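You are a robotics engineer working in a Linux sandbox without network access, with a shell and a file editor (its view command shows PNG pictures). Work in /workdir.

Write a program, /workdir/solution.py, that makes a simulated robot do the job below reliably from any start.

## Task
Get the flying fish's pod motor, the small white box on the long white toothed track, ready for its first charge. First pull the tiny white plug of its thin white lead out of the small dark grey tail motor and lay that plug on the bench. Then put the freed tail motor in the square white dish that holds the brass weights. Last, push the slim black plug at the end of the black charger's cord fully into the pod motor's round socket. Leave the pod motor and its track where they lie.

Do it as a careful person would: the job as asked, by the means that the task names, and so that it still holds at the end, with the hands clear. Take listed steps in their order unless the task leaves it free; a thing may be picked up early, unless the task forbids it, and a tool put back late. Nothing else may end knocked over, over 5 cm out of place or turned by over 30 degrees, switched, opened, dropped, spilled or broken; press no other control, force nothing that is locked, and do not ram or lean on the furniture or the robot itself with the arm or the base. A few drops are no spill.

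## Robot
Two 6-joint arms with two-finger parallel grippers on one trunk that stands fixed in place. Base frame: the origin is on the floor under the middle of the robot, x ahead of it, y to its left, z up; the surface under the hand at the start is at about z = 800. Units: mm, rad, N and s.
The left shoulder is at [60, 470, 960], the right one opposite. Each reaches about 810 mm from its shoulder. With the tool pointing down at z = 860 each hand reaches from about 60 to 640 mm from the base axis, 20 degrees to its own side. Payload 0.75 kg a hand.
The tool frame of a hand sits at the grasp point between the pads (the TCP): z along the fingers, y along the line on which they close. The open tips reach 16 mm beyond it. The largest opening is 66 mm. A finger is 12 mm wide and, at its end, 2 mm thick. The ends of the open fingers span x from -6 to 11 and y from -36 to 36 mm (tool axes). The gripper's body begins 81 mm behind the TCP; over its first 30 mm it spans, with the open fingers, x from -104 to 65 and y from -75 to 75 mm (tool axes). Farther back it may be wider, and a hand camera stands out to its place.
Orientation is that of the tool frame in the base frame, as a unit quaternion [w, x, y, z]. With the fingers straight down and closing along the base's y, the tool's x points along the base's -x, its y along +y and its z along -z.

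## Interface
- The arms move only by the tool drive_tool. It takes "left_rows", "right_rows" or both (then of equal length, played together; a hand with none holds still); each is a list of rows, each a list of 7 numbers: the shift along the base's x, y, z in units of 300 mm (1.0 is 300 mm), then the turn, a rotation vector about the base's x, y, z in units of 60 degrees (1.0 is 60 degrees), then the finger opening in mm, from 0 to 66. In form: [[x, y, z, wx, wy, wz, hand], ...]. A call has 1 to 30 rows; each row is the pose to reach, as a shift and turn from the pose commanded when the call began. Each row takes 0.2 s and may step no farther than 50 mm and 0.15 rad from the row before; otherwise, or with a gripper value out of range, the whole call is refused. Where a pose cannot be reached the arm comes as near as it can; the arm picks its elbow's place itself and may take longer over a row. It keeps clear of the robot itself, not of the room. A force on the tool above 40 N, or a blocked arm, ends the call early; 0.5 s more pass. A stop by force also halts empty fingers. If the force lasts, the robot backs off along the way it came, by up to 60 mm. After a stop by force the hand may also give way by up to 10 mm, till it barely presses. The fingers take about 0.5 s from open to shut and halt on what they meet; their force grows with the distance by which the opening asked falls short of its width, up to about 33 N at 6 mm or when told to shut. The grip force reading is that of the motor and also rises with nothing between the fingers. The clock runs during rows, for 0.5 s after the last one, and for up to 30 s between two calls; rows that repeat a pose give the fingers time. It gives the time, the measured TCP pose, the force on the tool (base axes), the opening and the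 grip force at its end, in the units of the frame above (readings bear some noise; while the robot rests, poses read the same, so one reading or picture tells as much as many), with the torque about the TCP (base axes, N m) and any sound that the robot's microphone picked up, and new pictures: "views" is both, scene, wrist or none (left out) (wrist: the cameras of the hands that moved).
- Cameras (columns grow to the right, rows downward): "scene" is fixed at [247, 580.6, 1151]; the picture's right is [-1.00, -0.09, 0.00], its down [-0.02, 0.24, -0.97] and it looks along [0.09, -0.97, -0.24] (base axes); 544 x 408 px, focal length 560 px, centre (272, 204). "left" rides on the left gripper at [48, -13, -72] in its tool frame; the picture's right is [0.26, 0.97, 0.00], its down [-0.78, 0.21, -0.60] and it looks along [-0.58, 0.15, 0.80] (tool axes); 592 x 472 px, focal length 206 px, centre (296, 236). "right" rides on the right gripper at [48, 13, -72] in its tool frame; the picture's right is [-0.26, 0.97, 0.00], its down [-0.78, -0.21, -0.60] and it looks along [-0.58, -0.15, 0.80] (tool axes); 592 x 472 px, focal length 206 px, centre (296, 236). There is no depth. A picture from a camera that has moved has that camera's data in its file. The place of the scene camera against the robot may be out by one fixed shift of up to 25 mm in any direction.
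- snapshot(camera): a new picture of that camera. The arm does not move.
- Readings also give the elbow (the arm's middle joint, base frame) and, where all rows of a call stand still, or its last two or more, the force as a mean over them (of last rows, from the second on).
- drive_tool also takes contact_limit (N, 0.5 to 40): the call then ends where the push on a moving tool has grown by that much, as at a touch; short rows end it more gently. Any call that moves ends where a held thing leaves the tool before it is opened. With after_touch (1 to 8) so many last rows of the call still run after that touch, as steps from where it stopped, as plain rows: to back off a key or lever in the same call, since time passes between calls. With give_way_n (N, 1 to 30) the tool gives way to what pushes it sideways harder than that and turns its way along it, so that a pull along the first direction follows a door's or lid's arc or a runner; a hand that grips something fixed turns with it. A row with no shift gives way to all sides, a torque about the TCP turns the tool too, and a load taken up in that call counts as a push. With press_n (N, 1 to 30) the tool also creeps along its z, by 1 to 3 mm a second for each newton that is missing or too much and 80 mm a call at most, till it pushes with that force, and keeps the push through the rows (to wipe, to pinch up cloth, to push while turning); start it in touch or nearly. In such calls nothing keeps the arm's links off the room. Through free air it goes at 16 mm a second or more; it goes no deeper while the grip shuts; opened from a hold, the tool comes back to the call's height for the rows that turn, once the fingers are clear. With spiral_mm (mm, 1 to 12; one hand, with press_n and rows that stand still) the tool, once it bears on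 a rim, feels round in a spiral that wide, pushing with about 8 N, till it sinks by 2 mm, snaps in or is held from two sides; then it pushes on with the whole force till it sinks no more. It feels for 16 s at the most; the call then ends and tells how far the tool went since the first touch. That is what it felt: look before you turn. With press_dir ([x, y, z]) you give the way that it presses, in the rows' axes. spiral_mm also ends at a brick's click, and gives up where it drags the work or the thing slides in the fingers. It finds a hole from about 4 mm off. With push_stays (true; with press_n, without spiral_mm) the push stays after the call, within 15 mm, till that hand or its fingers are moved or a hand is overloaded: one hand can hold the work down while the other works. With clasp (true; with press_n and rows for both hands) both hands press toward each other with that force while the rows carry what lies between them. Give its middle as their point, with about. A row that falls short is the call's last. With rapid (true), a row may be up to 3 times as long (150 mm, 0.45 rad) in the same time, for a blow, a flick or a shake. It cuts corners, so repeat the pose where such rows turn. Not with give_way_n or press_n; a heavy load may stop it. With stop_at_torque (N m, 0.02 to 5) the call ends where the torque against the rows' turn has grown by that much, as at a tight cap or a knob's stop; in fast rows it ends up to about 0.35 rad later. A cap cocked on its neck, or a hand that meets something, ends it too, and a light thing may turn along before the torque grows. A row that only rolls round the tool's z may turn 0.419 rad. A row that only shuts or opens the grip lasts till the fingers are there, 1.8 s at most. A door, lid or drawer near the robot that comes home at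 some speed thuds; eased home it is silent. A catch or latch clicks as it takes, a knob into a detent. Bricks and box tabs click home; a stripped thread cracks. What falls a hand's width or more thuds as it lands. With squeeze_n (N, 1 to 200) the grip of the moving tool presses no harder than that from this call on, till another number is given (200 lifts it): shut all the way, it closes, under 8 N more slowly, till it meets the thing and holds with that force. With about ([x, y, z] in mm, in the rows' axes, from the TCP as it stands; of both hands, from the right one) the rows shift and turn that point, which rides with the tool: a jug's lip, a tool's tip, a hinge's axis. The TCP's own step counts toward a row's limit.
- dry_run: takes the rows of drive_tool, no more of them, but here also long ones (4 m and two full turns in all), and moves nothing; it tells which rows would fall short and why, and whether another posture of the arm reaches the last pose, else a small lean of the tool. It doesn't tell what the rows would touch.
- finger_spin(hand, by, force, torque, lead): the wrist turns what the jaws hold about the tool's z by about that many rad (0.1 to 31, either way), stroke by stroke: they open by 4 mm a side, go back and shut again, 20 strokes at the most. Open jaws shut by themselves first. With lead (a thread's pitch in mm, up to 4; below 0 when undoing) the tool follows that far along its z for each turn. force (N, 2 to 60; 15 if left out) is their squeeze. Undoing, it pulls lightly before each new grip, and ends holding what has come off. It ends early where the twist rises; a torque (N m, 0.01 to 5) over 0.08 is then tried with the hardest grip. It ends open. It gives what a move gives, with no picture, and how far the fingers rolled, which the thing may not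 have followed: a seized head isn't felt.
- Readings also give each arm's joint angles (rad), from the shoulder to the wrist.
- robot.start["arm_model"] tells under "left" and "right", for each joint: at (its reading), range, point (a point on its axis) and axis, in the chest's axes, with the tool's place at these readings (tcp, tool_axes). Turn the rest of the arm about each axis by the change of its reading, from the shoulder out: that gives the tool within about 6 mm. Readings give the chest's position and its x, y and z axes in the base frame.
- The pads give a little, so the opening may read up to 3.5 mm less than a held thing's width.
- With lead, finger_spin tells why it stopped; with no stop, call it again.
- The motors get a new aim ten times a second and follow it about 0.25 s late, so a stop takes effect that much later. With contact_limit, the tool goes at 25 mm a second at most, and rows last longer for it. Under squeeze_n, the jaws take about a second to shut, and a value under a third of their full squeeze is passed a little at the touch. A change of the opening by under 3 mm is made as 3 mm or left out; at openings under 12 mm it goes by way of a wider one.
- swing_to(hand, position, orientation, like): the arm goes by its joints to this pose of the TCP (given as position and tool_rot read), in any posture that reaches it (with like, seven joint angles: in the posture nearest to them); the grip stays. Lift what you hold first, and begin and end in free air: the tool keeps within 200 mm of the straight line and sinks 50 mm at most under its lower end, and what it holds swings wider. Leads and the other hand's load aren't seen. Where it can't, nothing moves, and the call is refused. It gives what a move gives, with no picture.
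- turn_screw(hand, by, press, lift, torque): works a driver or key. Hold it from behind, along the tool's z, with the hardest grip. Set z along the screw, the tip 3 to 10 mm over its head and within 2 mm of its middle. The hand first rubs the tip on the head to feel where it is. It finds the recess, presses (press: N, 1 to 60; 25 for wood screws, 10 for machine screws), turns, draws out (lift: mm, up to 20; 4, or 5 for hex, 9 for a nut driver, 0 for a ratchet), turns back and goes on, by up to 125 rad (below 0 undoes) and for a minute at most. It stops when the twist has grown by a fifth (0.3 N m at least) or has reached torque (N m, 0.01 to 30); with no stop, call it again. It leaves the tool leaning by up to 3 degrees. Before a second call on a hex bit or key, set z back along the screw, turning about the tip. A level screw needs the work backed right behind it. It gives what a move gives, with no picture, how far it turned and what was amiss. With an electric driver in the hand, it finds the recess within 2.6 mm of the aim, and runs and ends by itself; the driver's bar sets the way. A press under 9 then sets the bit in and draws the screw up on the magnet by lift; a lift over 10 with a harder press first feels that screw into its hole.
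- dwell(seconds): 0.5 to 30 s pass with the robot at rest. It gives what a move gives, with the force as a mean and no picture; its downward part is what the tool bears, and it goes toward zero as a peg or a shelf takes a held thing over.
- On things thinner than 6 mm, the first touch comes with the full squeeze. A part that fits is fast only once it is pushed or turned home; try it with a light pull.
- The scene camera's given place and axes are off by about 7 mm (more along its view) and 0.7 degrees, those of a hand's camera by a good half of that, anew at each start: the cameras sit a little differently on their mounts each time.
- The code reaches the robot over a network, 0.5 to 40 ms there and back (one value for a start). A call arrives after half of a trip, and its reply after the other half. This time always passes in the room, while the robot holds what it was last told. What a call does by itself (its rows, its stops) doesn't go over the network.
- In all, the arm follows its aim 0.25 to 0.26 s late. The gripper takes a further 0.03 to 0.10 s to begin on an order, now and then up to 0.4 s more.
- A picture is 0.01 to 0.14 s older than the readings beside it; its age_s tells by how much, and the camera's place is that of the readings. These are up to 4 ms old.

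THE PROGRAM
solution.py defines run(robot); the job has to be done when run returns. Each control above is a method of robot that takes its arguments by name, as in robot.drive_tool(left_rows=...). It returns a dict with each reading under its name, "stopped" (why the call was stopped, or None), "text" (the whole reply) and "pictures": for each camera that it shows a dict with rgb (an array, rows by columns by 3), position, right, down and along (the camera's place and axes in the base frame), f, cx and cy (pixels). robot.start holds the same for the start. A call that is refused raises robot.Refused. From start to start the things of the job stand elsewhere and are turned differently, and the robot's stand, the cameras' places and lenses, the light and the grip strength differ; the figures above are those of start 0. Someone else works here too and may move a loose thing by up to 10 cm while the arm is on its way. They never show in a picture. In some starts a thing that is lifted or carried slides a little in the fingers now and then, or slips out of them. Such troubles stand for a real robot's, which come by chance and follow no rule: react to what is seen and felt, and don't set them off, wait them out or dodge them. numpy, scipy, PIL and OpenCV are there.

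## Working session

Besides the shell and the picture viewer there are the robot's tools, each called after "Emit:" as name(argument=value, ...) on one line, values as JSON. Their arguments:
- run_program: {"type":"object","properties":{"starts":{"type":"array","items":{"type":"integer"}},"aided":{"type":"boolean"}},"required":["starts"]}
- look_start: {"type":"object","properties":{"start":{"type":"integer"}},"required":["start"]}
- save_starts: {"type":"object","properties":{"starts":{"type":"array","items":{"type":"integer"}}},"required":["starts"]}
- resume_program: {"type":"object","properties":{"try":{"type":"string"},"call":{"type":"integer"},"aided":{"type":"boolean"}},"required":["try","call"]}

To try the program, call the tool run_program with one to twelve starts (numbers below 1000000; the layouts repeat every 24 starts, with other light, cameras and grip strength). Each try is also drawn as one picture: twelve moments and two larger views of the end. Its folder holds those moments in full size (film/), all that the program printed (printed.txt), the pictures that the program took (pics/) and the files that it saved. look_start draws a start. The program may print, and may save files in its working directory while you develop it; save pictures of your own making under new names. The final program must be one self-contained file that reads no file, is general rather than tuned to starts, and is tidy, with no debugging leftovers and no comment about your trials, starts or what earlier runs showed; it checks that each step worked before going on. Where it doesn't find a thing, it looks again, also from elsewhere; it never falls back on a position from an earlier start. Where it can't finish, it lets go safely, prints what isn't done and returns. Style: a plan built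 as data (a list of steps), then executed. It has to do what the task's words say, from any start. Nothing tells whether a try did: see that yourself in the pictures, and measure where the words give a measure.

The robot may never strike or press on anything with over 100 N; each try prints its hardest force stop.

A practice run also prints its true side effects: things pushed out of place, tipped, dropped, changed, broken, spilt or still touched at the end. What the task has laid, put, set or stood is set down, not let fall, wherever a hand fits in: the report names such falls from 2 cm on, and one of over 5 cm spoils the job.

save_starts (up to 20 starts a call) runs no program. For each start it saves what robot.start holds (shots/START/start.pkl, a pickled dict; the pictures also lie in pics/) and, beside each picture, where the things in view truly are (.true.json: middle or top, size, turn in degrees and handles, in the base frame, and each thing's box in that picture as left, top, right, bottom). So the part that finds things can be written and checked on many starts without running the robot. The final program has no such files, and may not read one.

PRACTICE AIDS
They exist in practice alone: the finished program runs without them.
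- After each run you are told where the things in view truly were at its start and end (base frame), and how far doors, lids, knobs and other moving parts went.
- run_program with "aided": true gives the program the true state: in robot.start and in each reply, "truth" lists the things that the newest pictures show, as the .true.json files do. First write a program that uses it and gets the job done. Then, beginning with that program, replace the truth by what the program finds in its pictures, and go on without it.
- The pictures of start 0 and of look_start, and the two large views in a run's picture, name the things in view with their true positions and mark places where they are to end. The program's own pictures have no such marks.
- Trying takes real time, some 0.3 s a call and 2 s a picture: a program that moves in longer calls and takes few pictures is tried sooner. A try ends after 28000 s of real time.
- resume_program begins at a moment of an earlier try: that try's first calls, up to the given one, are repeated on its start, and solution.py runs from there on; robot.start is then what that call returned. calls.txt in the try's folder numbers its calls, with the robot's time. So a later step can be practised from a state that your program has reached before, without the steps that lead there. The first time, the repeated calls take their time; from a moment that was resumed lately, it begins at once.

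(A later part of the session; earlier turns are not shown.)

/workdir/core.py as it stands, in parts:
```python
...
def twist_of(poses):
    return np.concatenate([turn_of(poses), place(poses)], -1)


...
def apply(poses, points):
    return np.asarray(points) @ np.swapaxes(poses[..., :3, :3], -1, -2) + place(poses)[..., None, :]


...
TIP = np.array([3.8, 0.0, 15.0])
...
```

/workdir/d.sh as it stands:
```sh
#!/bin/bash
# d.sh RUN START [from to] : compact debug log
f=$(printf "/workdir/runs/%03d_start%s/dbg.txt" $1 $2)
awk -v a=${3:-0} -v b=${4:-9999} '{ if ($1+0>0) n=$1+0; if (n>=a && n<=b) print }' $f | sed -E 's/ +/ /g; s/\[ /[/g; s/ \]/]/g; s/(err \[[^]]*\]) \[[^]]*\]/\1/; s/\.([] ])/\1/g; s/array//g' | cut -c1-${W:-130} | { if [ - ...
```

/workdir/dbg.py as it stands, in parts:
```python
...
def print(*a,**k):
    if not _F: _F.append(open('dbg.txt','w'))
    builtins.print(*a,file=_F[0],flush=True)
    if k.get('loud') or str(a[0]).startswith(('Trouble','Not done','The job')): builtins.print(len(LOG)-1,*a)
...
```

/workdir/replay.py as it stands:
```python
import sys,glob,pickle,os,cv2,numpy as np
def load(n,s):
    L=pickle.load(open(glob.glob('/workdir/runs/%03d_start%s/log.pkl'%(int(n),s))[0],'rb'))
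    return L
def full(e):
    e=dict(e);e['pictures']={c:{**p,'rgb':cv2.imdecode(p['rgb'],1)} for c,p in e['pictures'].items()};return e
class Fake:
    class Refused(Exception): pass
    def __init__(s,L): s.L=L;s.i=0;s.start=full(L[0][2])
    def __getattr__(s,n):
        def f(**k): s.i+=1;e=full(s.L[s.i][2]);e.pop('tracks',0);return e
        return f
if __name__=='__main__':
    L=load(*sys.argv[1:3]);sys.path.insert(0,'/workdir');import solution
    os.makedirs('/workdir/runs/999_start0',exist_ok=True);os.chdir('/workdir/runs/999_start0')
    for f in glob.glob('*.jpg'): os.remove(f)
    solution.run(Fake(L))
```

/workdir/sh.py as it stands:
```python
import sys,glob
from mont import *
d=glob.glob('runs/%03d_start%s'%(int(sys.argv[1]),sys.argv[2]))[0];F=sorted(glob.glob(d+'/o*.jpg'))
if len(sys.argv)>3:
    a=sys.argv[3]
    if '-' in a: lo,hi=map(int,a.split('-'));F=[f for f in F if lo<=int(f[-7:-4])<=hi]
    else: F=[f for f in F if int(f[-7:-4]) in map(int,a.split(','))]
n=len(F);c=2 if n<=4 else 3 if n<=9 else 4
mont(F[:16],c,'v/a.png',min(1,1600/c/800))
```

```bash
cd /workdir; W=170 ./d.sh 13 0 55 90; W=170 ./d.sh 13 0 140 240 | head -120
```

```text
 55 look r | tail d134 q0.59 s0.79 e4.6/1.4 m9
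 56 mv r n3 t96 [402.3 -172.2 813.4] err [-0.4 0.7 1.1] F [2 1 6] w 26.0
 57 mv r n1 t97 [402.4 -172.5 812.7] err [-0.3 0.5 0.4] F [1 2 8] w 26.0
 58 look r | tail d129 q0.59 s0.70 e0.4/0.6 m2
 leadplug white 94.81189 91.0
 59 fingers r 0 -> 4.2 33.1 [402.2 -173.4 812.6] F [1 1 7]
 ! 60 None ['heard: pop']
 60 mv r n12 t102 [409.5 -206.1 813.4] err [-1 1.3 1.3] F [6 6 -6] w 4.2
 61 look l | tail d114 q0.53 s0.82 e0.4/0.1 m0 | char d183 q0.63 s0.62 e0.7/0.2 m0
 62 mv r n5 t105 [410.9 -207.2 813.1] err [1.2 -0 12.1] F [-4 -7 27] w 4.2
 ! 63 stopped in row 4 (right hand): the force on the tool passed its limit at 40 N (the readings are from after the stop); the commanded pose is now the measured one ['s
Trouble on the way to pull the lead's plug out of the tail motor and lay it on the bench: a move was stopped: stopped in row 4 (right hand): the force on the tool passed 
== clear_hands t 106.4
 64 fingers r 18 -> 18.2 0.1 [411.1 -207.4 813.8] F [-1 -1 0]
 65 mv r n5 t109 [412.1 -207.5 836.1] err [0.9 -0.1 -2.8] F [3 2 -9] w 18.2
 66 mv r n3 t111 [414.7 -225.9 863.5] err [-1.7 0.7 -1.6] F [-1 2 -9] w 18.2
 67 mv r n2 t112 [415.4 -226.1 895.9] err [0.7 -0.2 0.9] F [3 2 -7] w 18.2
 68 mv r n25 t118 [296.3 -282.1 987.9] err [1.3 -0.1 2.9] F [9 8 4] w 18.2
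== put_back t 117.6
 69 mv l n2 t119 [392.7 -134.8 817.7] err [0 -2.2 2.6] F [18 -30 -4] w 21.0
 70 fingers l 33 -> 33.0 0.1 [393.6 -133.8 815.2] F [19 -29 -4]
 71 mv l n5 t122 [395.2 -135.7 841.2] err [1.5 -1.9 1] F [4 -8 -7] w 33.0
 72 mv l n3 t123 [391.1 -117.9 870.9] err [1.3 -0 0.1] F [18 -27 -2] w 33.0
 73 mv l n1 t124 [393.5 -118.9 897.6] err [2.4 -1 2.6] F [-3 4 -8] w 33.0
 75 mv l n30 t131 [293.5 283.5 986.7] err [-1.5 1.5 1.7] F [9 -10 5] w 33.0
== survey t 131.2
== survey t 131.2
== make_room t 131.2
 76 mv r n26 t137 [466.7 -108.3 881.5] err [-10.9 0.7 -13.5] F [4 2 5] w 66.1
 77 mv r n4 t139 [475.4 -109.2 890.3] err [-2.3 -0.3 -4.7] F [10 5 -6] w 66.1
 78 mv r n1 t140 [477.6 -109.7 889.6] err [-0 -0.8 0.8] F [-10 -5 2] w 66.1
 79 look r | dish d227 q0.94 s1.00 e13.5/1.8 m7 | pod d258 q0.77 s1.00 e2.5/0.9 m4
 weights [[19.8, 0.0], [0.0, 20.1], [-19.8, -19.6]]
== shift_weight t 140.3
 80 mv r n1 t143 [478 -107.8 892.7] err [-1.3 -1.9 -2.3] F [-0 0 -9] w 24.1
 81 mv r n6 t144 [476.7 -37.9 895.4] err [-0.1 1.1 0.4] F [-19 -18 -3] w 24.1
 82 mv r n2 t146 [476.4 -41.1 852.6] err [-0.3 -2.1 -2.2] F [3 3 5] w 24.1
 83 look r | weig d155 q0.32 s1.00 e0.8/0.1 m0 X | pod d214 q0.73 s0.85 e0.8/0.8 m1 | dish d163 q0.80 s0.73 e0.5/0.2 m0
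 84 look r | weig d155 q0.68 s1.00 e43.7/0.8 m43 | pod d214 q0.76 s0.85 e0.7/0.5 m2 | dish d162 q0.78 s0.73 e0.1/0.1 m0
 85 mv r n4 t149 [439.3 -24.9 849.9] err [-1.2 -1.1 -4.8] F [18 19 -3] w 24.1
 86 mv r n2 t151 [442.6 -21.9 857.9] err [2.2 1.9 3.2] F [1 2 -7] w 24.1
 87 mv r n1 t152 [439.8 -23.9 854.5] err [-0.6 -0.1 -0.2] F [18 19 -3] w 24.1
 88 look r | weig d157 q0.29 s1.00 e2.4/0.3 m1 X | pod d191 q0.88 s0.61 e1.0/0.3 m0 | dish d162 q0.77 s0.63 e0.7/0.3 m1
 89 look r | weig d158 q0.26 s0.96 e2.3/0.1 m0 X | pod d191 q0.89 s0.61 e0.1/0.2 m0 | dish d162 q0.77 s0.63 e0.2/0.1 m0
Trouble on the way to put the tail motor in the dish: the weight is not where it was expected
== clear_hands t 153.3
 90 fingers r 38 -> 38.1 0.0 [439.6 -24 856] F [2 2 -5]
140 mv r n1 t260 [485.6 -108.5 893.6] err [0.4 0.7 -1.4] F [-1 0 -8] w 23.8
141 mv r n7 t262 [484.9 -44.2 890.4] err [-0.8 -1.6 -4.6] F [-19 -18 -3] w 23.8
142 mv r n2 t263 [485.7 -42.2 856.2] err [-0 0.4 1.3] F [3 2 5] w 23.8
143 look r | weig d158 q0.45 s1.00 e2.9/0.3 m0 | pod d217 q0.77 s0.84 e2.5/1.0 m1 | dish d167 q0.81 s0.71 e0.5/0.1 m0
144 mv r n6 t266 [485 -43 814.8] err [-0.6 -0.4 0.9] F [3 2 6] w 23.8
145 look r | weig d117 q0.49 s1.00 e1.5/0.1 m1 | pod d187 q0.65 s0.66 e0.6/0.4 m1 | dish d125 q0.61 s0.68 e0.6/0.3 m1
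146 mv r n2 t268 [484.2 -43.3 809.3] err [-1.6 -0.6 -0.6] F [-18 -15 2] w 23.8
147 mv r n1 t269 [487 -43.6 809] err [1.2 -0.9 -0.9] F [-16 -14 3] w 23.8
148 mv r n1 t270 [486 -41.7 811.1] err [0.3 1 1.3] F [10 8 -6] w 23.8
149 mv r n1 t271 [484.3 -42.7 810.5] err [-1.5 -0 0.6] F [21 18 -5] w 23.8
150 mv r n1 t272 [485.9 -41.7 814.2] err [0.1 1 4.3] F [-16 -13 2] w 23.8
151 mv r n2 t273 [487 -41.7 809.8] err [1.3 1 -0.1] F [-2 -2 5] w 23.8
152 look r | weig d113 q0.45 s1.00 e0.2/0.0 m0 | dish d121 q0.61 s0.66 e0.1/0.0 m0
153 mv r n1 t275 [485 -44.2 811.7] err [-0.7 -1.5 1.8] F [16 17 -4] w 23.8
154 mv r n1 t276 [487.8 -43.1 808.9] err [2.1 -0.4 -1] F [-7 -7 2] w 23.8
155 mv r n1 t277 [486.5 -41.9 811.9] err [0.8 0.8 2] F [6 3 3] w 23.8
156 mv r n1 t278 [484.5 -43 807.3] err [-1.3 -0.3 -2.6] F [17 13 -5] w 23.8
157 mv r n1 t279 [486 -41.6 812.2] err [0.3 1.1 2.3] F [-3 -2 -6] w 23.8
158 mv r n1 t280 [485.6 -42.5 811.8] err [-0.1 0.2 1.9] F [-4 -4 2] w 23.8
159 look r | weig d115 q0.45 s1.00 e0.4/0.1 m0 | pod d186 q0.64 s0.63 e1.2/0.2 m1 | dish d123 q0.60 s0.67 e0.8/0.1 m1
160 mv r n1 t282 [485.7 -43.4 809] err [-0.1 -0.7 -0.9] F [6 5 4] w 23.8
161 mv r n1 t283 [486.1 -43.2 811.9] err [0.2 -0.5 2] F [-17 -16 1] w 23.8
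162 mv r n1 t284 [488 -42.3 811.2] err [2.1 0.4 1.3] F [4 2 5] w 23.8
163 mv r n1 t285 [484.8 -43.5 807.5] err [-1 -0.8 -2.4] F [3 3 4] w 23.8
164 mv r n1 t286 [487 -41.7 814.4] err [1.2 1.1 4.5] F [-5 -5 -6] w 23.8
165 mv r n2 t287 [485.3 -44.2 807.9] err [-0.5 -1.5 -2] F [19 16 -3] w 23.8
166 look r | weig d111 q0.55 s1.00 e0.4/0.0 m0 | dish d118 q0.61 s0.62 e0.1/0.2 m0
167 mv r n1 t289 [485.1 -41.4 811.8] err [-0.7 1.4 1.9] F [-4 -4 -6] w 23.8
168 mv r n1 t290 [485.3 -43.8 807.6] err [-0.5 -1.1 -2.3] F [-6 -5 2] w 23.8
169 mv r n1 t291 [485.7 -42.8 810.1] err [-0.1 -0.1 0.2] F [-16 -15 1] w 23.8
170 look r | weig d113 q0.45 s1.00 e0.1/0.0 m0 | pod d185 q0.64 s0.62 e0.9/0.2 m1 | dish d122 q0.62 s0.65 e0.7/0.1 m1
171 fingers r 0 -> 9.2 33.0 [484.6 -42.7 810.6] F [-14 -13 0]
172 mv r n1 t294 [482 -43.1 828.3] err [-2.6 -0.5 -2.2] F [-0 -1 -8] w 9.2
173 mv r n1 t295 [463.5 -43.9 830.7] err [1.4 -0.4 0.2] F [19 16 -4] w 9.2
174 mv r n1 t296 [462.6 -42.4 820.2] err [0.5 1.1 3.7] F [3 2 6] w 9.2
175 mv r n5 t298 [461.4 -41.9 810] err [-0.7 1.6 2.5] F [-14 -14 4] w 9.2
176 fingers r 24 -> 24.4 0.0 [461.3 -43 806.8] F [-1 -2 5]
177 mv r n5 t301 [461.6 -42.3 829.6] err [0.3 0.7 -2.3] F [-0 -1 -7] w 24.4
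178 mv r n3 t302 [462.3 -55 863.3] err [-0.2 -0.9 0.8] F [12 13 -5] w 24.4
179 mv r n2 t303 [463.9 -53.6 894] err [1.6 1.3 -1] F [-0 1 -8] w 66.1
180 mv r n8 t305 [441 -113 900.6] err [-0.4 -1.2 5.6] F [13 9 -4] w 66.1
181 mv r n1 t306 [440.8 -112.7 882.4] err [-0.6 -0.9 -6.5] F [-11 -5 3] w 66.1
182 look r | dish d221 q0.90 s1.00 e5.5/0.6 m1 | pod d235 q0.74 s0.78 e1.6/1.0 m5 | tail d190 q0.65 s0.97 e7.4/1.0 m7 | char d235 q0.54 s1.00 e1.4/0.0 m0
 weights [[19.8, 0.2], [-0.5, 20.0], [-17.4, 4.8]]
== stow t 307.0
183 mv r n1 t309 [436.2 -110.4 896.6] err [0.3 -1.9 1.6] F [-1 2 -9] w 40.0
184 mv r n9 t311 [404.3 -154.4 895.6] err [1 -0 0.6] F [-9 -6 -1] w 40.0
185 mv r n2 t312 [402.4 -154.8 859.7] err [-0.9 -0.4 1.5] F [3 2 6] w 40.0
186 look r | tail d166 q0.62 s1.00 e2.4/2.1 m7 | char d208 q0.72 s1.00 e1.4/0.8 m1
187 mv r n6 t316 [396.9 -139.6 820.1] err [-1.8 -1.2 -0.3] F [3 1 6] w 40.0
188 look r | tail d126 q0.58 s1.00 e0.9/1.2 m5 | char d186 q0.72 s0.53 e0.6/0.1 m0
189 mv r n2 t318 [398.7 -136.2 817.6] err [0.5 0.7 0.9] F [-10 -9 4] w 40.0
190 mv r n1 t319 [398.8 -135.8 816.2] err [0.6 1.1 -0.5] F [11 9 -4] w 40.0
191 mv r n1 t320 [396.5 -137.3 814.5] err [-1.7 -0.4 -2.2] F [11 8 -6] w 40.0
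192 mv r n1 t320 [396.7 -137.7 815.6] err [-1.5 -0.8 -1.1] F [1 1 -8] w 40.0
193 mv r n1 t321 [400.8 -135.5 817.8] err [2.5 1.4 1.1] F [-2 0 -8] w 40.0
194 mv r n2 t322 [397.6 -136.1 818.2] err [-0.7 0.8 1.5] F [6 5 -6] w 40.0
195 look r | tail d125 q0.63 s1.00 e0.6/0.6 m2
196 mv r n1 t324 [398.5 -136.9 817.5] err [0.3 0 0.8] F [11 8 -4] w 40.0
197 look r | tail d124 q0.60 s1.00 e0.2/0.3 m1
198 fingers r 0 -> 21.0 32.9 [399.2 -137.3 817.6] F [10 7 -0]
199 mv r n2 t328 [400.2 -136.8 845.1] err [1.1 0.5 -3.2] F [-1 0 -10] w 21.0
200 mv r n6 t330 [488.4 -22.3 845.1] err [-0.2 -0.2 -3.2] F [-19 -18 -0] w 21.0
201 look r | tail d124 q0.60 s0.84 e0.8/1.0 m1 | dish d157 q0.77 s0.47 e6.4/1.2 m2 | pod d218 q0.78 s0.65 e0.5/0.4 m1
202 mv r n2 t332 [489.7 -22 844.3] err [0.7 -0.7 -4.2] F [23 19 -3] w 21.0
203 mv r n2 t333 [489.3 -20.3 847.3] err [0.3 1 -1.2] F [21 19 -4] w 21.0
204 look r | tail d124 q0.63 s0.83 e0.2/0.4 m1 | dish d159 q0.78 s0.51 e0.4/0.0 m0 | pod d214 q0.80 s0.63 e0.3/0.3 m1
205 look r | tail d125 q0.62 s0.83 e0.1/0.2 m0 | dish d159 q0.80 s0.52 e0.1/0.1 m0 | pod d214 q0.80 s0.63 e0.1/0.3 m1
206 mv r n4 t337 [488 -22.7 836.2] err [-1.4 -1.7 -2.4] F [6 4 5] w 21.0
207 mv r n2 t338 [489.8 -22.3 840.9] err [0.4 -1.2 2.3] F [-19 -17 -0] w 21.0
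208 mv r n1 t339 [489.4 -20.1 838] err [0 1 -0.6] F [-2 -3 5] w 21.0
209 mv r n1 t340 [489.7 -19.7 838.4] err [0.3 1.3 -0.2] F [11 10 -5] w 21.0
210 mv r n1 t341 [488.8 -20.9 837.8] err [-0.6 0.2 -0.8] F [14 14 -6] w 21.0
211 mv r n1 t342 [489.8 -21.8 839.7] err [0.4 -0.7 1.1] F [-1 -1 -8] w 21.0
212 look r | tail d125 q0.61 s0.83 e0.2/0.4 m0 | dish d152 q0.75 s0.52 e0.4/0.1 m0 | pod d209 q0.74 s0.64 e0.1/0.2 m0
213 mv r n1 t344 [491.1 -20.4 839.9] err [1.6 0.5 1.1] F [20 20 -3] w 21.0
214 mv r n1 t345 [489.3 -21.8 837] err [-0.2 -0.9 -1.8] F [9 8 -6] w 21.0
215 mv r n1 t346 [488.3 -22.2 837.3] err [-1.2 -1.3 -1.5] F [-13 -12 1] w 21.0
216 mv r n1 t347 [489.9 -20.5 842.9] err [0.4 0.4 4.1] F [-19 -17 -1] w 21.0
217 mv r n2 t348 [488.8 -21.4 836] err [-0.7 -0.5 -2.8] F [-18 -16 -0] w 21.0
218 mv r n1 t349 [488.8 -19.7 837] err [-0.7 1.2 -1.8] F [7 8 -8] w 21.0
219 look r | tail d125 q0.62 s0.83 e0.1/0.1 m0 | dish d148 q0.80 s0.51 e0.1/0.1 m0 | pod d206 q0.77 s0.63 e0.2/0.2 m0
220 mv r n1 t352 [489.7 -20.8 840.1] err [0.1 0.1 1.2] F [16 15 -5] w 21.0
221 mv r n1 t352 [489 -19.9 843.1] err [-0.6 0.9 4.2] F [-19 -16 -0] w 21.0
222 mv r n2 t354 [488.4 -20.5 836.9] err [-1.1 0.4 -2] F [5 4 5] w 21.0
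223 mv r n1 t354 [488.7 -21.7 836.1] err [-0.9 -0.8 -2.8] F [-3 -1 -8] w 21.0
224 mv r n2 t356 [491.7 -19.7 842.6] err [2.1 1.2 3.7] F [3 3 -6] w 21.0
225 mv r n2 t357 [489 -21.9 834.4] err [-0.6 -1 -4.5] F [6 7 -6] w 21.0
226 look r | tail d125 q0.59 s0.83 e0.8/1.1 m1 | dish d146 q0.77 s0.52 e0.2/0.1 m0 | pod d204 q0.73 s0.65 e0.1/0.2 m0
227 mv r n2 t359 [488.8 -22.3 839.1] err [-0.8 -1.6 0.8] F [-15 -16 0] w 21.0
228 mv r n1 t360 [490.4 -19.9 839.7] err [0.8 0.9 1.4] F [-13 -12 3] w 21.0
229 mv r n1 t361 [486.6 -21.7 834.1] err [-3 -0.9 -4.2] F [-13 -14 1] w 21.0
230 mv r n2 t362 [490.1 -19.3 840.4] err [0.5 1.4 2.1] F [-16 -13 -0] w 21.0
231 mv r n1 t363 [491.8 -20 841.1] err [2.2 0.7 2.7] F [15 14 -3] w 21.0
232 mv r n2 t364 [489.6 -21 835.8] err [-0 -0.3 -2.5] F [22 18 -3] w 21.0
233 look r | tail d124 q0.60 s0.84 e0.3/0.4 m0 | dish d147 q0.79 s0.53 e0.4/0.1 m0 | pod d206 q0.76 s0.65 e0.2/0.2 m0
234 mv r n1 t366 [489.2 -19.6 838.6] err [-0.4 1 0.5] F [-14 -13 1] w 21.0
235 mv r n1 t367 [487.9 -20.3 838.2] err [-1.7 0.3 0.1] F [-19 -17 0] w 21.0
236 mv r n1 t368 [489.3 -20.9 837.2] err [-0.3 -0.3 -0.8] F [-20 -18 -0] w 21.0
237 mv r n1 t369 [487.8 -23 832] err [-1.8 -2.4 -6.1] F [22 21 -5] w 21.0
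238 mv r n3 t370 [492.9 -18.8 842.5] err [3.3 1.8 4.4] F [15 14 -5] w 21.0
239 mv r n2 t371 [486.3 -24.3 831.9] err [-3.3 -3.7 -6.1] F [6 5 2] w 21.0
240 look r | tail d124 q0.63 s0.84 e0.4/0.4 m1 | dish d142 q0.71 s0.55 e0.3/0.1 m0 | pod d201 q0.72 s0.68 e0.1/0.2 m0
Trouble on the way to put the tail motor in the dish: the right hand does not get to its place
== clear_hands t 372.1
== put_back t 372.1
```

```bash
cd /workdir; cat lag1.py; python3 sh.py 13 0 58,61,83,145
```

```text
import sys
from core import *
from replay import load,full
np.set_printoptions(precision=1,suppress=True,linewidth=220)
L=load(*sys.argv[1:3]);st=full(L[0][2])
for side in ('right','left'):
    a=Arm(side,st);cmd=a.reading.copy();q0=a.joints.copy();c0=q0.copy()
    print(side)
    for i,(n,kw,e) in enumerate(L[1:],1):
        rows=kw.get(side+'_rows')
        if rows is None: continue
        r=np.array(rows[-1]);new=pose(r[3:6]*60*DEG)@pose(turn_of(cmd));new[:3,3]=place(cmd)+r[:3]*300;cmd=new
        a.read(e);c=a.inverse(cmd,a.joints)
        print('%3d n%2d'%(i,len(rows)),'dc',np.round((c-c0)*1e3).astype(int),'dq',np.round((a.joints-q0)*1e3).astype(int),'lag',np.round((c-a.joints)*1e3).astype(int),place(cmd)-place(a.reading))
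        q0=a.joints.copy();c0=c
```

View /workdir/v/a.png

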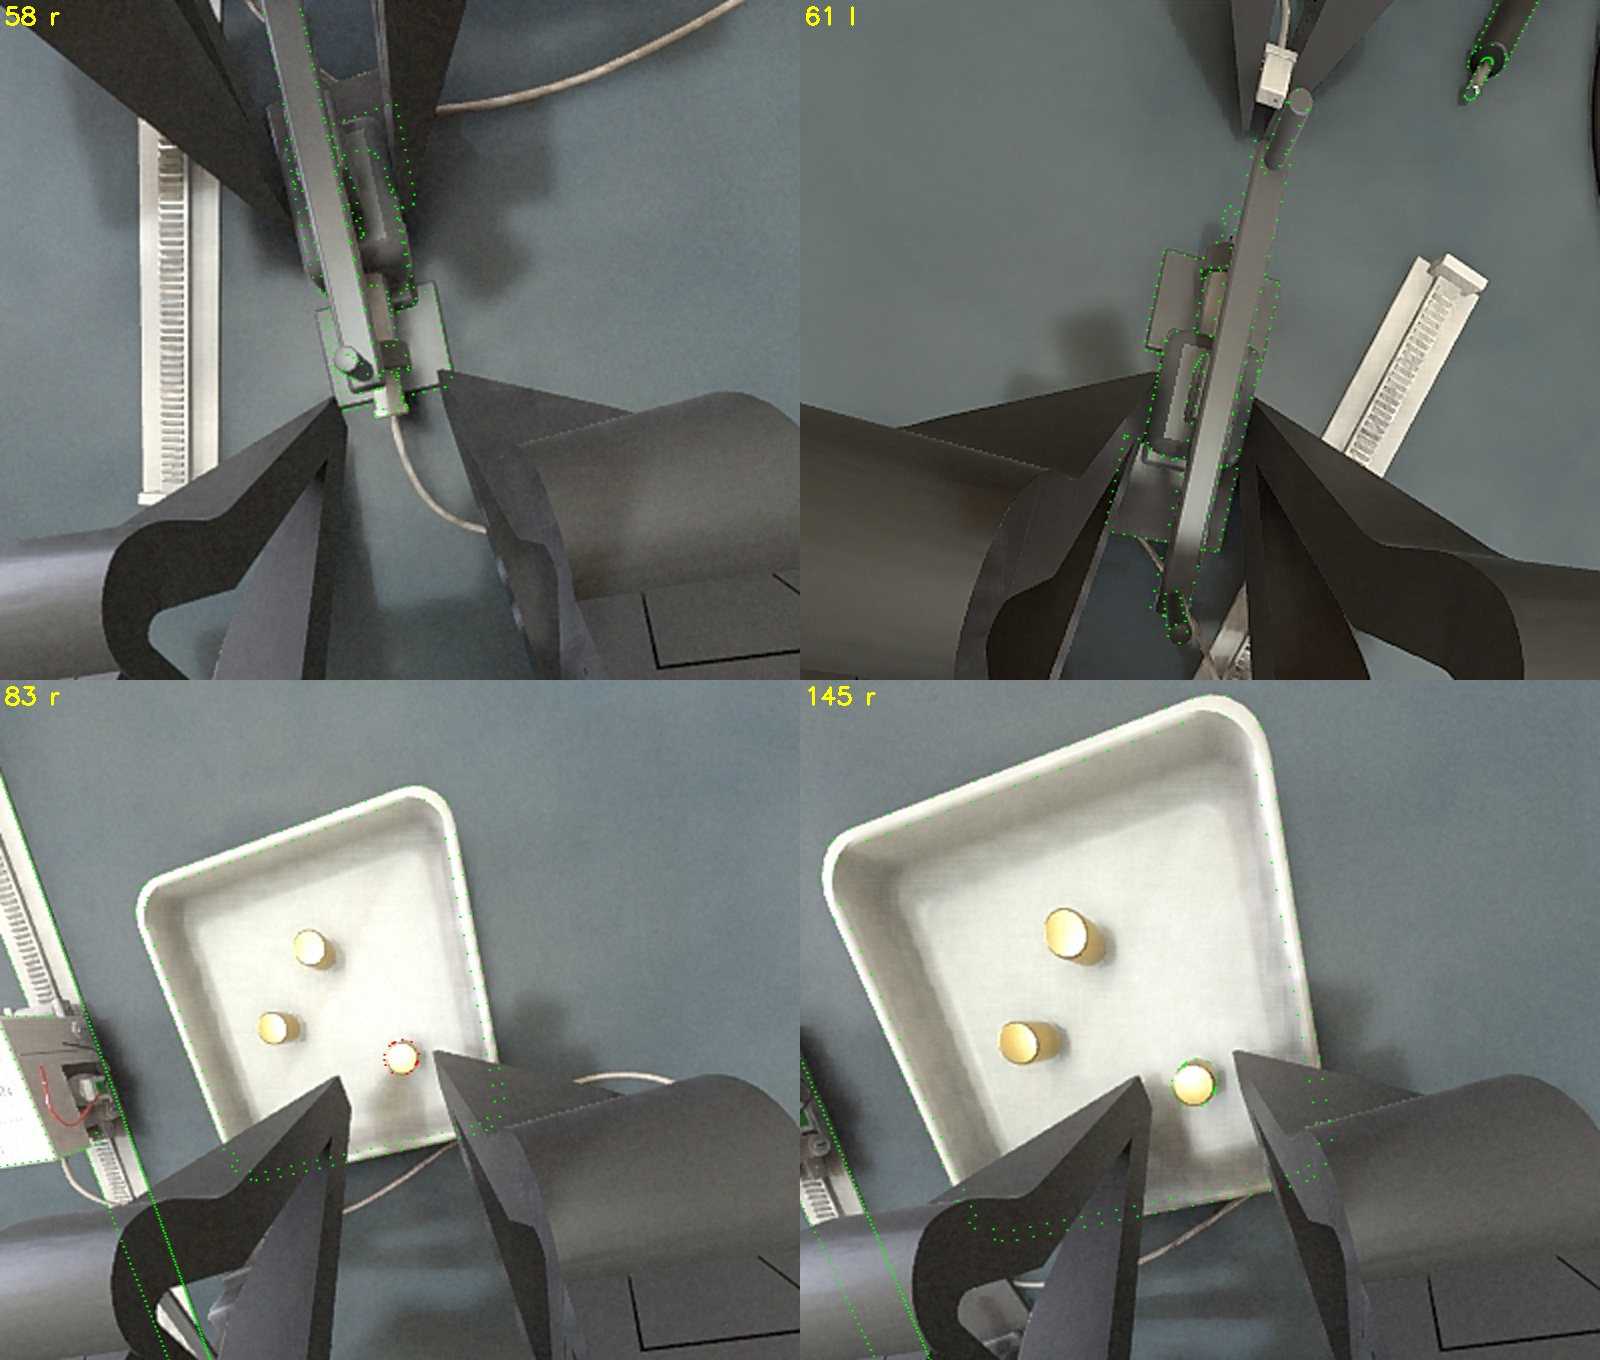

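```bash
cd /workdir; ls runs/013_start0 runs/013_start0/film | head -30 | tr '\n' ' '; sed -n 60,66p runs/013_start0/calls.txt | cut -c1-400; python3 - <<'E'
from core import *
from replay import load,full
np.set_printoptions(precision=2,suppress=True,linewidth=200)
L=load('13','0')
for i in (59,60,61,62,63,64):
    n,kw,e=L[i];print(i,{k:v for k,v in e.items() if k.startswith(('right','left_pos','left_wr','left_joint'))})
    if 'right_rows' in kw: print(np.array(kw['right_rows'])[[0,-1]]*([300]*3+[60]*3+[1]))
E
```

```text
runs/013_start0: calls.txt dbg.txt film film.png log.pkl o002.jpg o003.jpg o005.jpg o006.jpg o010.jpg o012.jpg o019.jpg o024.jpg o028.jpg o033.jpg o041.jpg o043.jpg o045.jpg o047.jpg o051.jpg o053.jpg o055.jpg o058.jpg o061.jpg o079.jpg o083.jpg o084.jpg o088.jpg o089.jpg 60 102.2 s drive_tool
61 102.9 s drive_tool
62 105.1 s drive_tool
63 106.4 s drive_tool
64 107.7 s drive_tool
65 109.4 s drive_tool
66 110.7 s drive_tool
59 {'left_position': [398.7, -116.2, 829.1], 'left_wrist_force': [-5.1, 7.8, 2.6], 'left_joint angles': [0.995, 1.026, 0.0, 0.761, 0.236, 0.862, 2.758], 'right_position': [406.1, -180.6, 809.1], 'right_tool_rot': [-0.175, 0.567, 0.786, 0.177], 'right_wrist_force': [0.8, 0.6, 7.0], 'right_mean force': [0.34, 0.82, 6.72], 'right_torque': [-0.04, 0.38, 0.24], 'right_grip_width': 4.2, 'right_grip_force': 33.1, 'right_joint angles': [0.494, 0.499, 0.0, 1.848, 0.728, 0.754, 1.211], 'right_elbow': [232.9, -377.0, 1195.0], "right joints allow a turn about the tool's z of": [1.745, -4.189]}
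[[0. 0. 0. 0. 0. 0. 0.]
 [0. 0. 0. 0. 0. 0. 0.]]
60 {'left_position': [398.4, -116.5, 829.0], 'left_wrist_force': [-4.0, 6.6, 2.5], 'left_joint angles': [0.995, 1.026, 0.0, 0.759, 0.237, 0.862, 2.759], 'right_position': [413.8, -214.0, 809.3], 'right_tool_rot': [-0.177, 0.564, 0.788, 0.173], 'right_wrist_force': [6.5, 6.5, -5.8], 'right_torque': [0.03, -0.29, -0.24], 'right_grip_width': 4.2, 'right_grip_force': 32.5, 'right_joint angles': [0.412, 0.485, 0.0, 1.874, 0.716, 0.792, 1.136], 'right_elbow': [237.1, -393.1, 1197.2], "right joints allow a turn about the tool's z of": [1.92, -4.189]}
[[  3.31  -1.24  15.3    0.95  -1.3    0.59   0.  ]
 [ 11.3  -33.38  14.2    0.58  -1.11   0.65   0.  ]]
61 {'left_position': [398.4, -116.5, 829.0], 'left_wrist_force': [-5.0, 6.5, 2.8], 'left_joint angles': [0.995, 1.026, 0.0, 0.759, 0.237, 0.862, 2.759], 'right_position': [413.8, -214.8, 809.2], 'right_tool_rot': [-0.177, 0.564, 0.788, 0.173], 'right_wrist_force': [6.3, 4.6, -6.9], 'right_mean force': [6.75, 4.79, -6.03], 'right_torque': [0.01, -0.29, -0.23], 'right_grip_width': 4.2, 'right_grip_force': 32.6, 'right_joint angles': [0.41, 0.485, 0.0, 1.874, 0.714, 0.792, 1.136], 'right_elbow': [237.1, -393.1, 1197.2]}
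62 {'left_position': [398.7, -116.4, 828.9], 'left_wrist_force': [-4.3, 5.3, 2.2], 'left_joint angles': [0.995, 1.026, 0.0, 0.759, 0.236, 0.862, 2.759], 'right_position': [414.5, -215.2, 808.4], 'right_tool_rot': [-0.178, 0.564, 0.786, 0.18], 'right_wrist_force': [-3.5, -7.2, 27.0], 'right_torque': [0.04, 0.88, 0.42], 'right_grip_width': 4.2, 'right_grip_force': 33.2, 'right_joint angles': [0.403, 0.487, 0.0, 1.883, 0.738, 0.785, 1.11], 'right_elbow': [237.0, -393.9, 1197.0], "right joints allow a turn about the tool's z of": [1.92, -4.189]}
[[ -2.95  -1.14 -16.13  -0.51   1.42  -0.38   0.  ]
 [ -3.73  -1.59 -26.49  -0.6    1.5   -0.3    0.  ]]
63 {'left_position': [398.5, -116.6, 828.9], 'left_wrist_force': [-7.5, 11.3, -0.5], 'left_joint angles': [0.995, 1.026, 0.0, 0.759, 0.236, 0.862, 2.759], 'right_position': [414.2, -215.3, 808.9], 'right_tool_rot': [-0.18, 0.564, 0.786, 0.179], 'right_wrist_force': [-2.5, -1.6, 2.7], 'right_torque': [-0.14, -0.24, -0.04], 'right_grip_width': 4.2, 'right_grip_force': 33.0, 'right_joint angles': [0.403, 0.485, 0.0, 1.883, 0.738, 0.789, 1.112], 'right_elbow': [237.0, -393.9, 1197.0], "right joints allow a turn about the tool's z of": [1.92, -4.189]}
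[[ -0.33  -0.02  -2.39  -0.16   0.08   0.08   0.  ]
 [  0.67   0.65 -10.68  -0.74   0.01   0.47   0.  ]]
64 {'left_position': [398.4, -116.7, 829.1], 'left_wrist_force': [-2.2, 3.2, -0.8], 'left_joint angles': [0.997, 1.026, 0.0, 0.757, 0.234, 0.862, 2.761], 'right_position': [414.8, -215.4, 809.1], 'right_tool_rot': [-0.179, 0.565, 0.785, 0.18], 'right_wrist_force': [-1.1, -0.6, 0.4], 'right_mean force': [-1.64, -0.97, 0.8], 'right_torque': [0.05, -0.13, -0.23], 'right_grip_width': 18.2, 'right_grip_force': 0.1, 'right_joint angles': [0.401, 0.485, 0.0, 1.881, 0.74, 0.789, 1.112], 'right_elbow': [237.0, -395.0, 1197.2], "right joints allow a turn about the tool's z of": [1.92, -4.189]}
[[ 0.   0.   0.   0.   0.   0.  18.2]
 [ 0.   0.   0.   0.   0.   0.  18.2]]
```

```bash
cd /workdir; cat > solution.py <<'E'
import cv2
def run(robot):
    for c in ('scene','left','right'):
        r=robot.snapshot(camera=c);cv2.imwrite('s_%s.png'%c,r['pictures'][c]['rgb'][...,::-1])
E
```

```text
(no output)
```

Emit:
resume_program(try="runs/013_start0", call=62)

```text
start 0: the program ran to its end; ended at 105 s after 3 calls; force stops 0; side effects: tail motor is still touched; tail plug is still touched; picture: runs/014_start0/film.png
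truly, at the start (base frame, mm): tail motor middle [490.0, -130.0, 813.0], turned 0.0 degrees; parts dish middle [459.0, -18.0, 811.0], turned 95.0 degrees; charger plug middle [370.0, -261.0, 805.0], turned 0.0 degrees; pod motor middle [354.0, -24.0, 823.0], turned 0.0 degrees; toothed track middle [350.0, -25.0, 802.0], slid to -0.0 (shut -130.0, open 140.0); brass ballast weight middle [439.0, -20.0, 811.0], turned 95.0 degrees; brass ballast weight middle [457.0, 2.0, 811.0], turned 95.0 degrees; brass ballast weight middle [481.0, -36.0, 811.0], turned 95.0 degrees; rocker arm middle [490.0, -130.0, 840.0], turned to 0.0 degrees (shut 0.0, open 35.0); battery lid catch middle [493.0, 177.0, 832.0], slid to 0.0 (shut 0.0, open 7.0); charger cord middle [346.0, -399.0, 803.0]; battery lid middle [496.0, 210.0, 829.0], turned to -0.0 degrees (shut 0.0, open 105.0); dive key middle [536.0, 177.0, 829.0], slid to -0.0 (shut 0.0, open 2.0); tail lead middle [524.0, -117.0, 804.0]; climb key middle [559.0, 177.0, 829.0], slid to -0.0 (shut 0.0, open 2.0); remote control middle [530.0, 210.0, 814.0], turned -90.0 degrees
truly, at the end (base frame, mm): tail lead plug middle [416.0, -205.0, 817.0], turned 15.0 degrees; tail motor middle [398.0, -133.0, 814.0], turned 15.0 degrees; parts dish middle [459.0, -18.0, 811.0], turned 95.0 degrees; charger plug middle [370.0, -261.0, 805.0], turned 0.0 degrees; pod motor middle [354.0, -24.0, 823.0], turned 0.0 degrees; rocker arm middle [398.0, -134.0, 841.0], turned to -0.0 degrees (shut 0.0, open 35.0); tail lead middle [496.0, -127.0, 804.0]; toothed track middle [350.0, -25.0, 802.0], slid to -0.0 (shut -130.0, open 140.0); brass ballast weight middle [439.0, -20.0, 811.0], turned 95.0 degrees; brass ballast weight middle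 [481.0, -36.0, 811.0], turned 95.0 degrees; brass ballast weight middle [457.0, 2.0, 811.0], turned 95.0 degrees; charger cord middle [346.0, -399.0, 803.0]
truly, parts that move: toothed track slides from -130 (shut) to 140 (open) mm: -0 at the start, -0 to -0 on the way, -0 at the end; rocker arm turns from 0 (shut) to 35 (open) degrees: 0 at the start, 0 to 0 on the way, -0 at the end; battery lid catch slides from 0 (shut) to 7 (open) mm: 0 at the start, 0 to 0 on the way, 0 at the end; battery lid turns from 0 (shut) to 105 (open) degrees: -0 at the start, -0 to -0 on the way, -0 at the end; dive key slides from 0 (shut) to 2 (open) mm: -0 at the start, -0 to -0 on the way, -0 at the end; climb key slides from 0 (shut) to 2 (open) mm: -0 at the start, -0 to -0 on the way, -0 at the end; tail right key slides from 0 (shut) to 2 (open) mm: -0 at the start, -0 to -0 on the way, -0 at the end
```

```bash
cd /workdir; python3 - <<'E'
import cv2,numpy as np
d='runs/014_start0/'
a=cv2.imread(d+'s_scene.png');r=cv2.imread(d+'s_right.png');l=cv2.imread(d+'s_left.png')
g=lambda x:(255*(x/255)**.7).astype('u1')
A=cv2.resize(a[60:400,60:400],(760,760),interpolation=cv2.INTER_CUBIC);R=cv2.resize(r[20:360,126:466],(760,760),interpolation=cv2.INTER_CUBIC)
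cv2.imwrite('v/a.png',g(np.hstack([A,R])))
E
```

```text
(no output)
```

View /workdir/v/a.png

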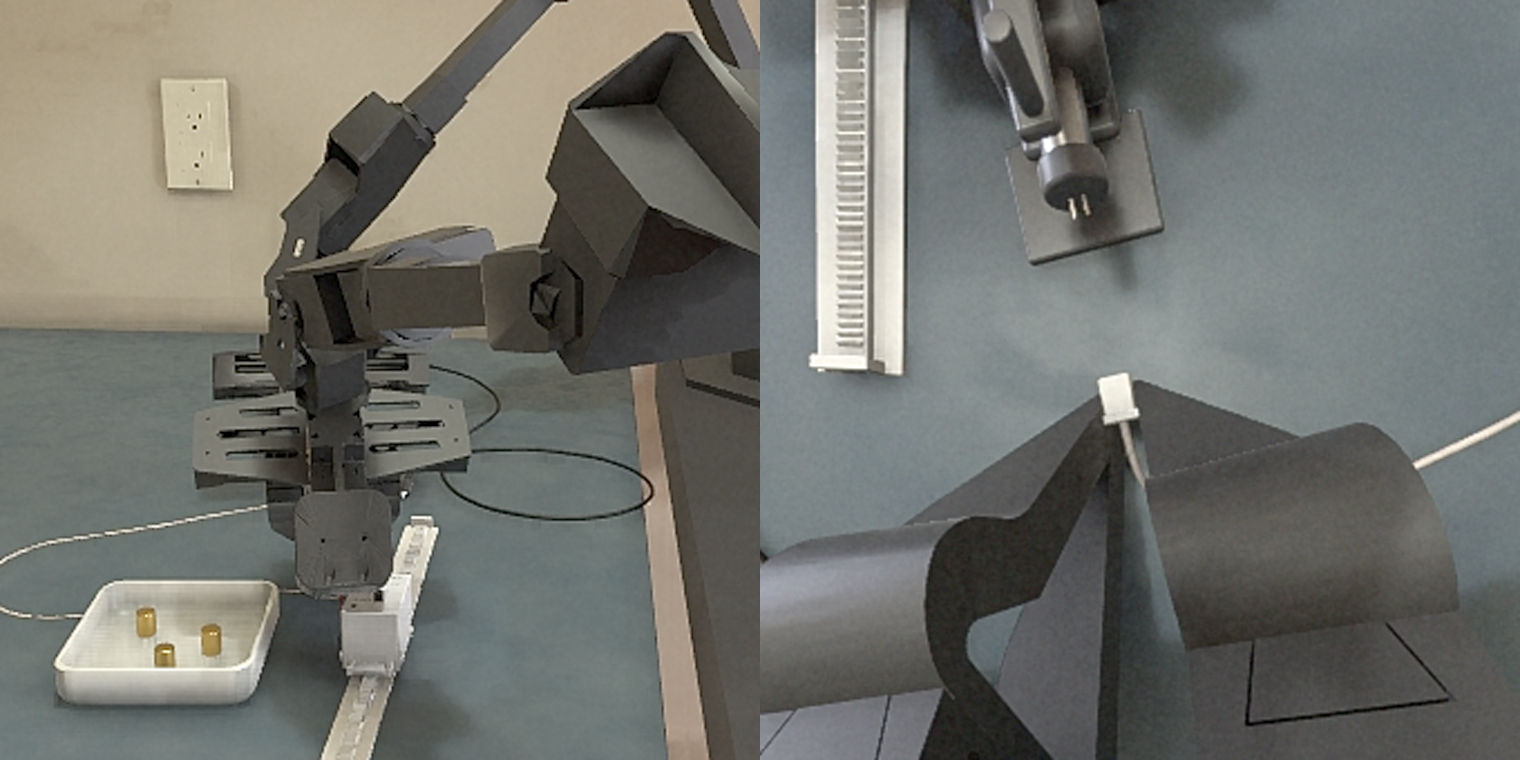

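```bash
cd /workdir; cat > solution.py <<'E'
import cv2
def run(robot):
    def mv(d,w,n=3):
        r=robot.drive_tool(right_rows=[[x*(i+1)/n/300 for x in d]+[0,0,0,w] for i in range(n)],views='none')
        print(d,w,r['right_position'],r['right_wrist_force'],r['right_torque'],r['right_grip_width'],r['stopped'] and 'STOP')
    mv((0,0,0),20)
    mv((0,0,0),20)
    mv((0,0,-5),20)
    mv((0,0,35),20)
    mv((0,0,-35),20,8)
E
```

```text
(no output)
```

Emit:
resume_program(try="runs/013_start0", call=62)

```text
start 0: the program ran to its end; ended at 112 s after 5 calls; force stops 1, the hardest at 40 N; side effects: tail motor is still touched; picture: runs/015_start0/film.png
truly, at the start (base frame, mm): tail motor middle [490.0, -130.0, 813.0], turned 0.0 degrees; parts dish middle [459.0, -18.0, 811.0], turned 95.0 degrees; charger plug middle [370.0, -261.0, 805.0], turned 0.0 degrees; pod motor middle [354.0, -24.0, 823.0], turned 0.0 degrees; toothed track middle [350.0, -25.0, 802.0], slid to -0.0 (shut -130.0, open 140.0); brass ballast weight middle [439.0, -20.0, 811.0], turned 95.0 degrees; brass ballast weight middle [457.0, 2.0, 811.0], turned 95.0 degrees; brass ballast weight middle [481.0, -36.0, 811.0], turned 95.0 degrees; rocker arm middle [490.0, -130.0, 840.0], turned to 0.0 degrees (shut 0.0, open 35.0); battery lid catch middle [493.0, 177.0, 832.0], slid to 0.0 (shut 0.0, open 7.0); charger cord middle [346.0, -399.0, 803.0]; battery lid middle [496.0, 210.0, 829.0], turned to -0.0 degrees (shut 0.0, open 105.0); dive key middle [536.0, 177.0, 829.0], slid to -0.0 (shut 0.0, open 2.0); tail lead middle [524.0, -117.0, 804.0]; climb key middle [559.0, 177.0, 829.0], slid to -0.0 (shut 0.0, open 2.0); remote control middle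 [530.0, 210.0, 814.0], turned -90.0 degrees
truly, at the end (base frame, mm): tail lead plug middle [417.0, -200.0, 803.0], turned 18.0 degrees; tail motor middle [398.0, -134.0, 813.0], turned 15.0 degrees; parts dish middle [459.0, -18.0, 811.0], turned 95.0 degrees; charger plug middle [370.0, -261.0, 805.0], turned 0.0 degrees; pod motor middle [354.0, -24.0, 823.0], turned 0.0 degrees; rocker arm middle [398.0, -134.0, 840.0], turned to -0.0 degrees (shut 0.0, open 35.0); tail lead middle [497.0, -127.0, 803.0]; toothed track middle [350.0, -25.0, 802.0], slid to -0.0 (shut -130.0, open 140.0); brass ballast weight middle [439.0, -20.0, 811.0], turned 95.0 degrees; brass ballast weight middle [481.0, -36.0, 811.0], turned 95.0 degrees; brass ballast weight middle [457.0, 2.0, 811.0], turned 95.0 degrees; charger cord middle [346.0, -399.0, 803.0]
truly, parts that move: toothed track slides from -130 (shut) to 140 (open) mm: -0 at the start, -0 to -0 on the way, -0 at the end; rocker arm turns from 0 (shut) to 35 (open) degrees: 0 at the start, 0 to 0 on the way, -0 at the end; battery lid catch slides from 0 (shut) to 7 (open) mm: 0 at the start, 0 to 0 on the way, 0 at the end; battery lid turns from 0 (shut) to 105 (open) degrees: -0 at the start, -0 to -0 on the way, -0 at the end; dive key slides from 0 (shut) to 2 (open) mm: -0 at the start, -0 to -0 on the way, -0 at the end; climb key slides from 0 (shut) to 2 (open) mm: -0 at the start, -0 to -0 on the way, -0 at the end
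(0, 0, 0) 20 [419.8, -213.9, 809.2] [-4.1, -4.4, 18.8] [0.22, 0.62, 0.13] 19.9 None
(0, 0, 0) 20 [419.9, -213.9, 809.2] [-4.2, -3.6, 18.7] [0.22, 0.52, 0.03] 20.2 None
(0, 0, -5) 20 [420.1, -213.8, 809.1] [-8.7, -6.3, 25.3] [0.06, 0.79, 0.3] 20.4 None
(0, 0, 35) 20 [410.3, -219.7, 809.5] [6.9, 2.4, -9.5] [0.05, -0.29, -0.21] 20.2 None
(0, 0, -35) 20 [413.9, -217.9, 809.0] [-2.7, -2.0, 2.9] [-0.11, -0.19, -0.07] 21.3 STOP
```

```bash
cd /workdir; python3 - <<'E'
from core import *
from replay import load,full
np.set_printoptions(precision=2,suppress=True,linewidth=200)
for run,ii in (('12',(57,59,62,63)),('13',(59,60,62))):
  L=load(run,'0')
  for i in ii:
    n,kw,e=L[i];print(run,i,e['right_position'],e['right_tool_rot'],e['right_wrist_force'],e['right_joint angles'],e['right_elbow'],e['left_position'])
  for i in (56,58):
    for t in L[i][2].get('tracks',[]):
        print(i,t['name'],'mount',twist_of(inv(t['tool'])@t['cam']),'tip in motor',apply(inv(t['at'])@inv(t['cam'])@t['tool'],[TIP]))
E
./d.sh 12 0 57 63
```

```text
12 57 [446.2, -148.5, 813.3] [-0.238, 0.362, 0.895, 0.112] [14.0, 7.4, -0.7] [0.497, 0.787, 0.0, 1.283, 0.541, 1.262, 1.045] [283.9, -347.9, 1128.9] [411.2, -99.8, 828.4]
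12 59 [470.0, -173.8, 814.2] [-0.236, 0.361, 0.895, 0.113] [-18.1, -6.1, 2.3] [0.435, 0.817, 0.0, 1.223, 0.522, 1.314, 1.011] [294.9, -361.1, 1122.0] [411.7, -99.7, 828.3]
12 62 [470.1, -174.9, 806.3] [-0.24, 0.365, 0.893, 0.111] [-3.2, -2.7, 8.5] [0.431, 0.834, 0.0, 1.22, 0.525, 1.311, 1.011] [298.0, -359.9, 1117.0] [411.7, -99.7, 828.1]
12 63 [472.1, -173.4, 806.4] [-0.238, 0.366, 0.892, 0.118] [5.5, 2.0, 7.5] [0.429, 0.834, 0.0, 1.22, 0.534, 1.3, 1.005] [298.0, -360.9, 1116.9] [411.7, -99.7, 828.0]
56 tail motor mount [ -0.45  -0.58   1.76  50.07  14.58 -80.29] tip in motor [[ -0.53 -39.87  11.46]]
58 tail motor mount [ -0.45  -0.58   1.76  50.07  14.58 -80.29] tip in motor [[  0.05 -39.84  10.96]]
13 59 [406.1, -180.6, 809.1] [-0.175, 0.567, 0.786, 0.177] [0.8, 0.6, 7.0] [0.494, 0.499, 0.0, 1.848, 0.728, 0.754, 1.211] [232.9, -377.0, 1195.0] [398.7, -116.2, 829.1]
13 60 [413.8, -214.0, 809.3] [-0.177, 0.564, 0.788, 0.173] [6.5, 6.5, -5.8] [0.412, 0.485, 0.0, 1.874, 0.716, 0.792, 1.136] [237.1, -393.1, 1197.2] [398.4, -116.5, 829.0]
13 62 [414.5, -215.2, 808.4] [-0.178, 0.564, 0.786, 0.18] [-3.5, -7.2, 27.0] [0.403, 0.487, 0.0, 1.883, 0.738, 0.785, 1.11] [237.0, -393.9, 1197.0] [398.7, -116.4, 828.9]
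58 tail motor mount [ -0.45  -0.58   1.76  50.07  14.58 -80.29] tip in motor [[ -0.39 -39.74  12.54]]
 57 fingers r 0 -> 5.9 33.3 [436.3 -145.4 812.5] F [14 7 -1]
 58 look r | tail d129 q0.66 s0.58 e0.8/0.2 m1
 ! 59 None ['heard: pop']
 59 mv r n12 t103 [459.5 -170.9 813.3] err [-0.6 0.1 1.7] F [-18 -6 2] w 5.9
 60 look l | tail d115 q0.58 s0.81 e0.1/0.6 m1 | char d202 q0.66 s1.00 e1.0/0.2 m0
 61 look r | tail d147 q0.67 s0.60 e1.4/1.5 m8 | char d188 q0.57 s1.00 e3.0/0.6 m8
 62 mv r n4 t107 [459.3 -170 803.4] err [-0.1 -1 2.4] F [-3 -3 8] w 5.9
 63 fingers r 22 -> 21.8 0.0 [461.5 -168.4 803.5] F [6 2 8]
```

```bash
cd /workdir; cat > solution.py <<'E'
import cv2
def run(robot):
    def mv(d,w,n=3,s='right',**k):
        r=robot.drive_tool(**{s+'_rows':[[x*(i+1)/n/300 for x in d]+[0,0,0,w] for i in range(n)]},views='none',**k)
        print(s,d,w,r[s+'_position'],r[s+'_wrist_force'],r[s+'_torque'],r[s+'_grip_width'],r['stopped'] and 'STOP')
    def snap(n):
        for c in ('scene','right','left'):
            r=robot.snapshot(camera=c);cv2.imwrite('s%s_%s.png'%(n,c),r['pictures'][c]['rgb'][...,::-1])
    mv((0,0,0),40)
    mv((0,0,0),40,s='left')
    snap(0)
    mv((0,0,120),40,8,s='left')
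    mv((0,0,0),40)
    snap(1)
    mv((0,0,50),40,5)
    mv((40,0,0),40,5)
    mv((0,0,-50),40,8)
    mv((0,0,-6),40,8)
E
```

```text
(no output)
```

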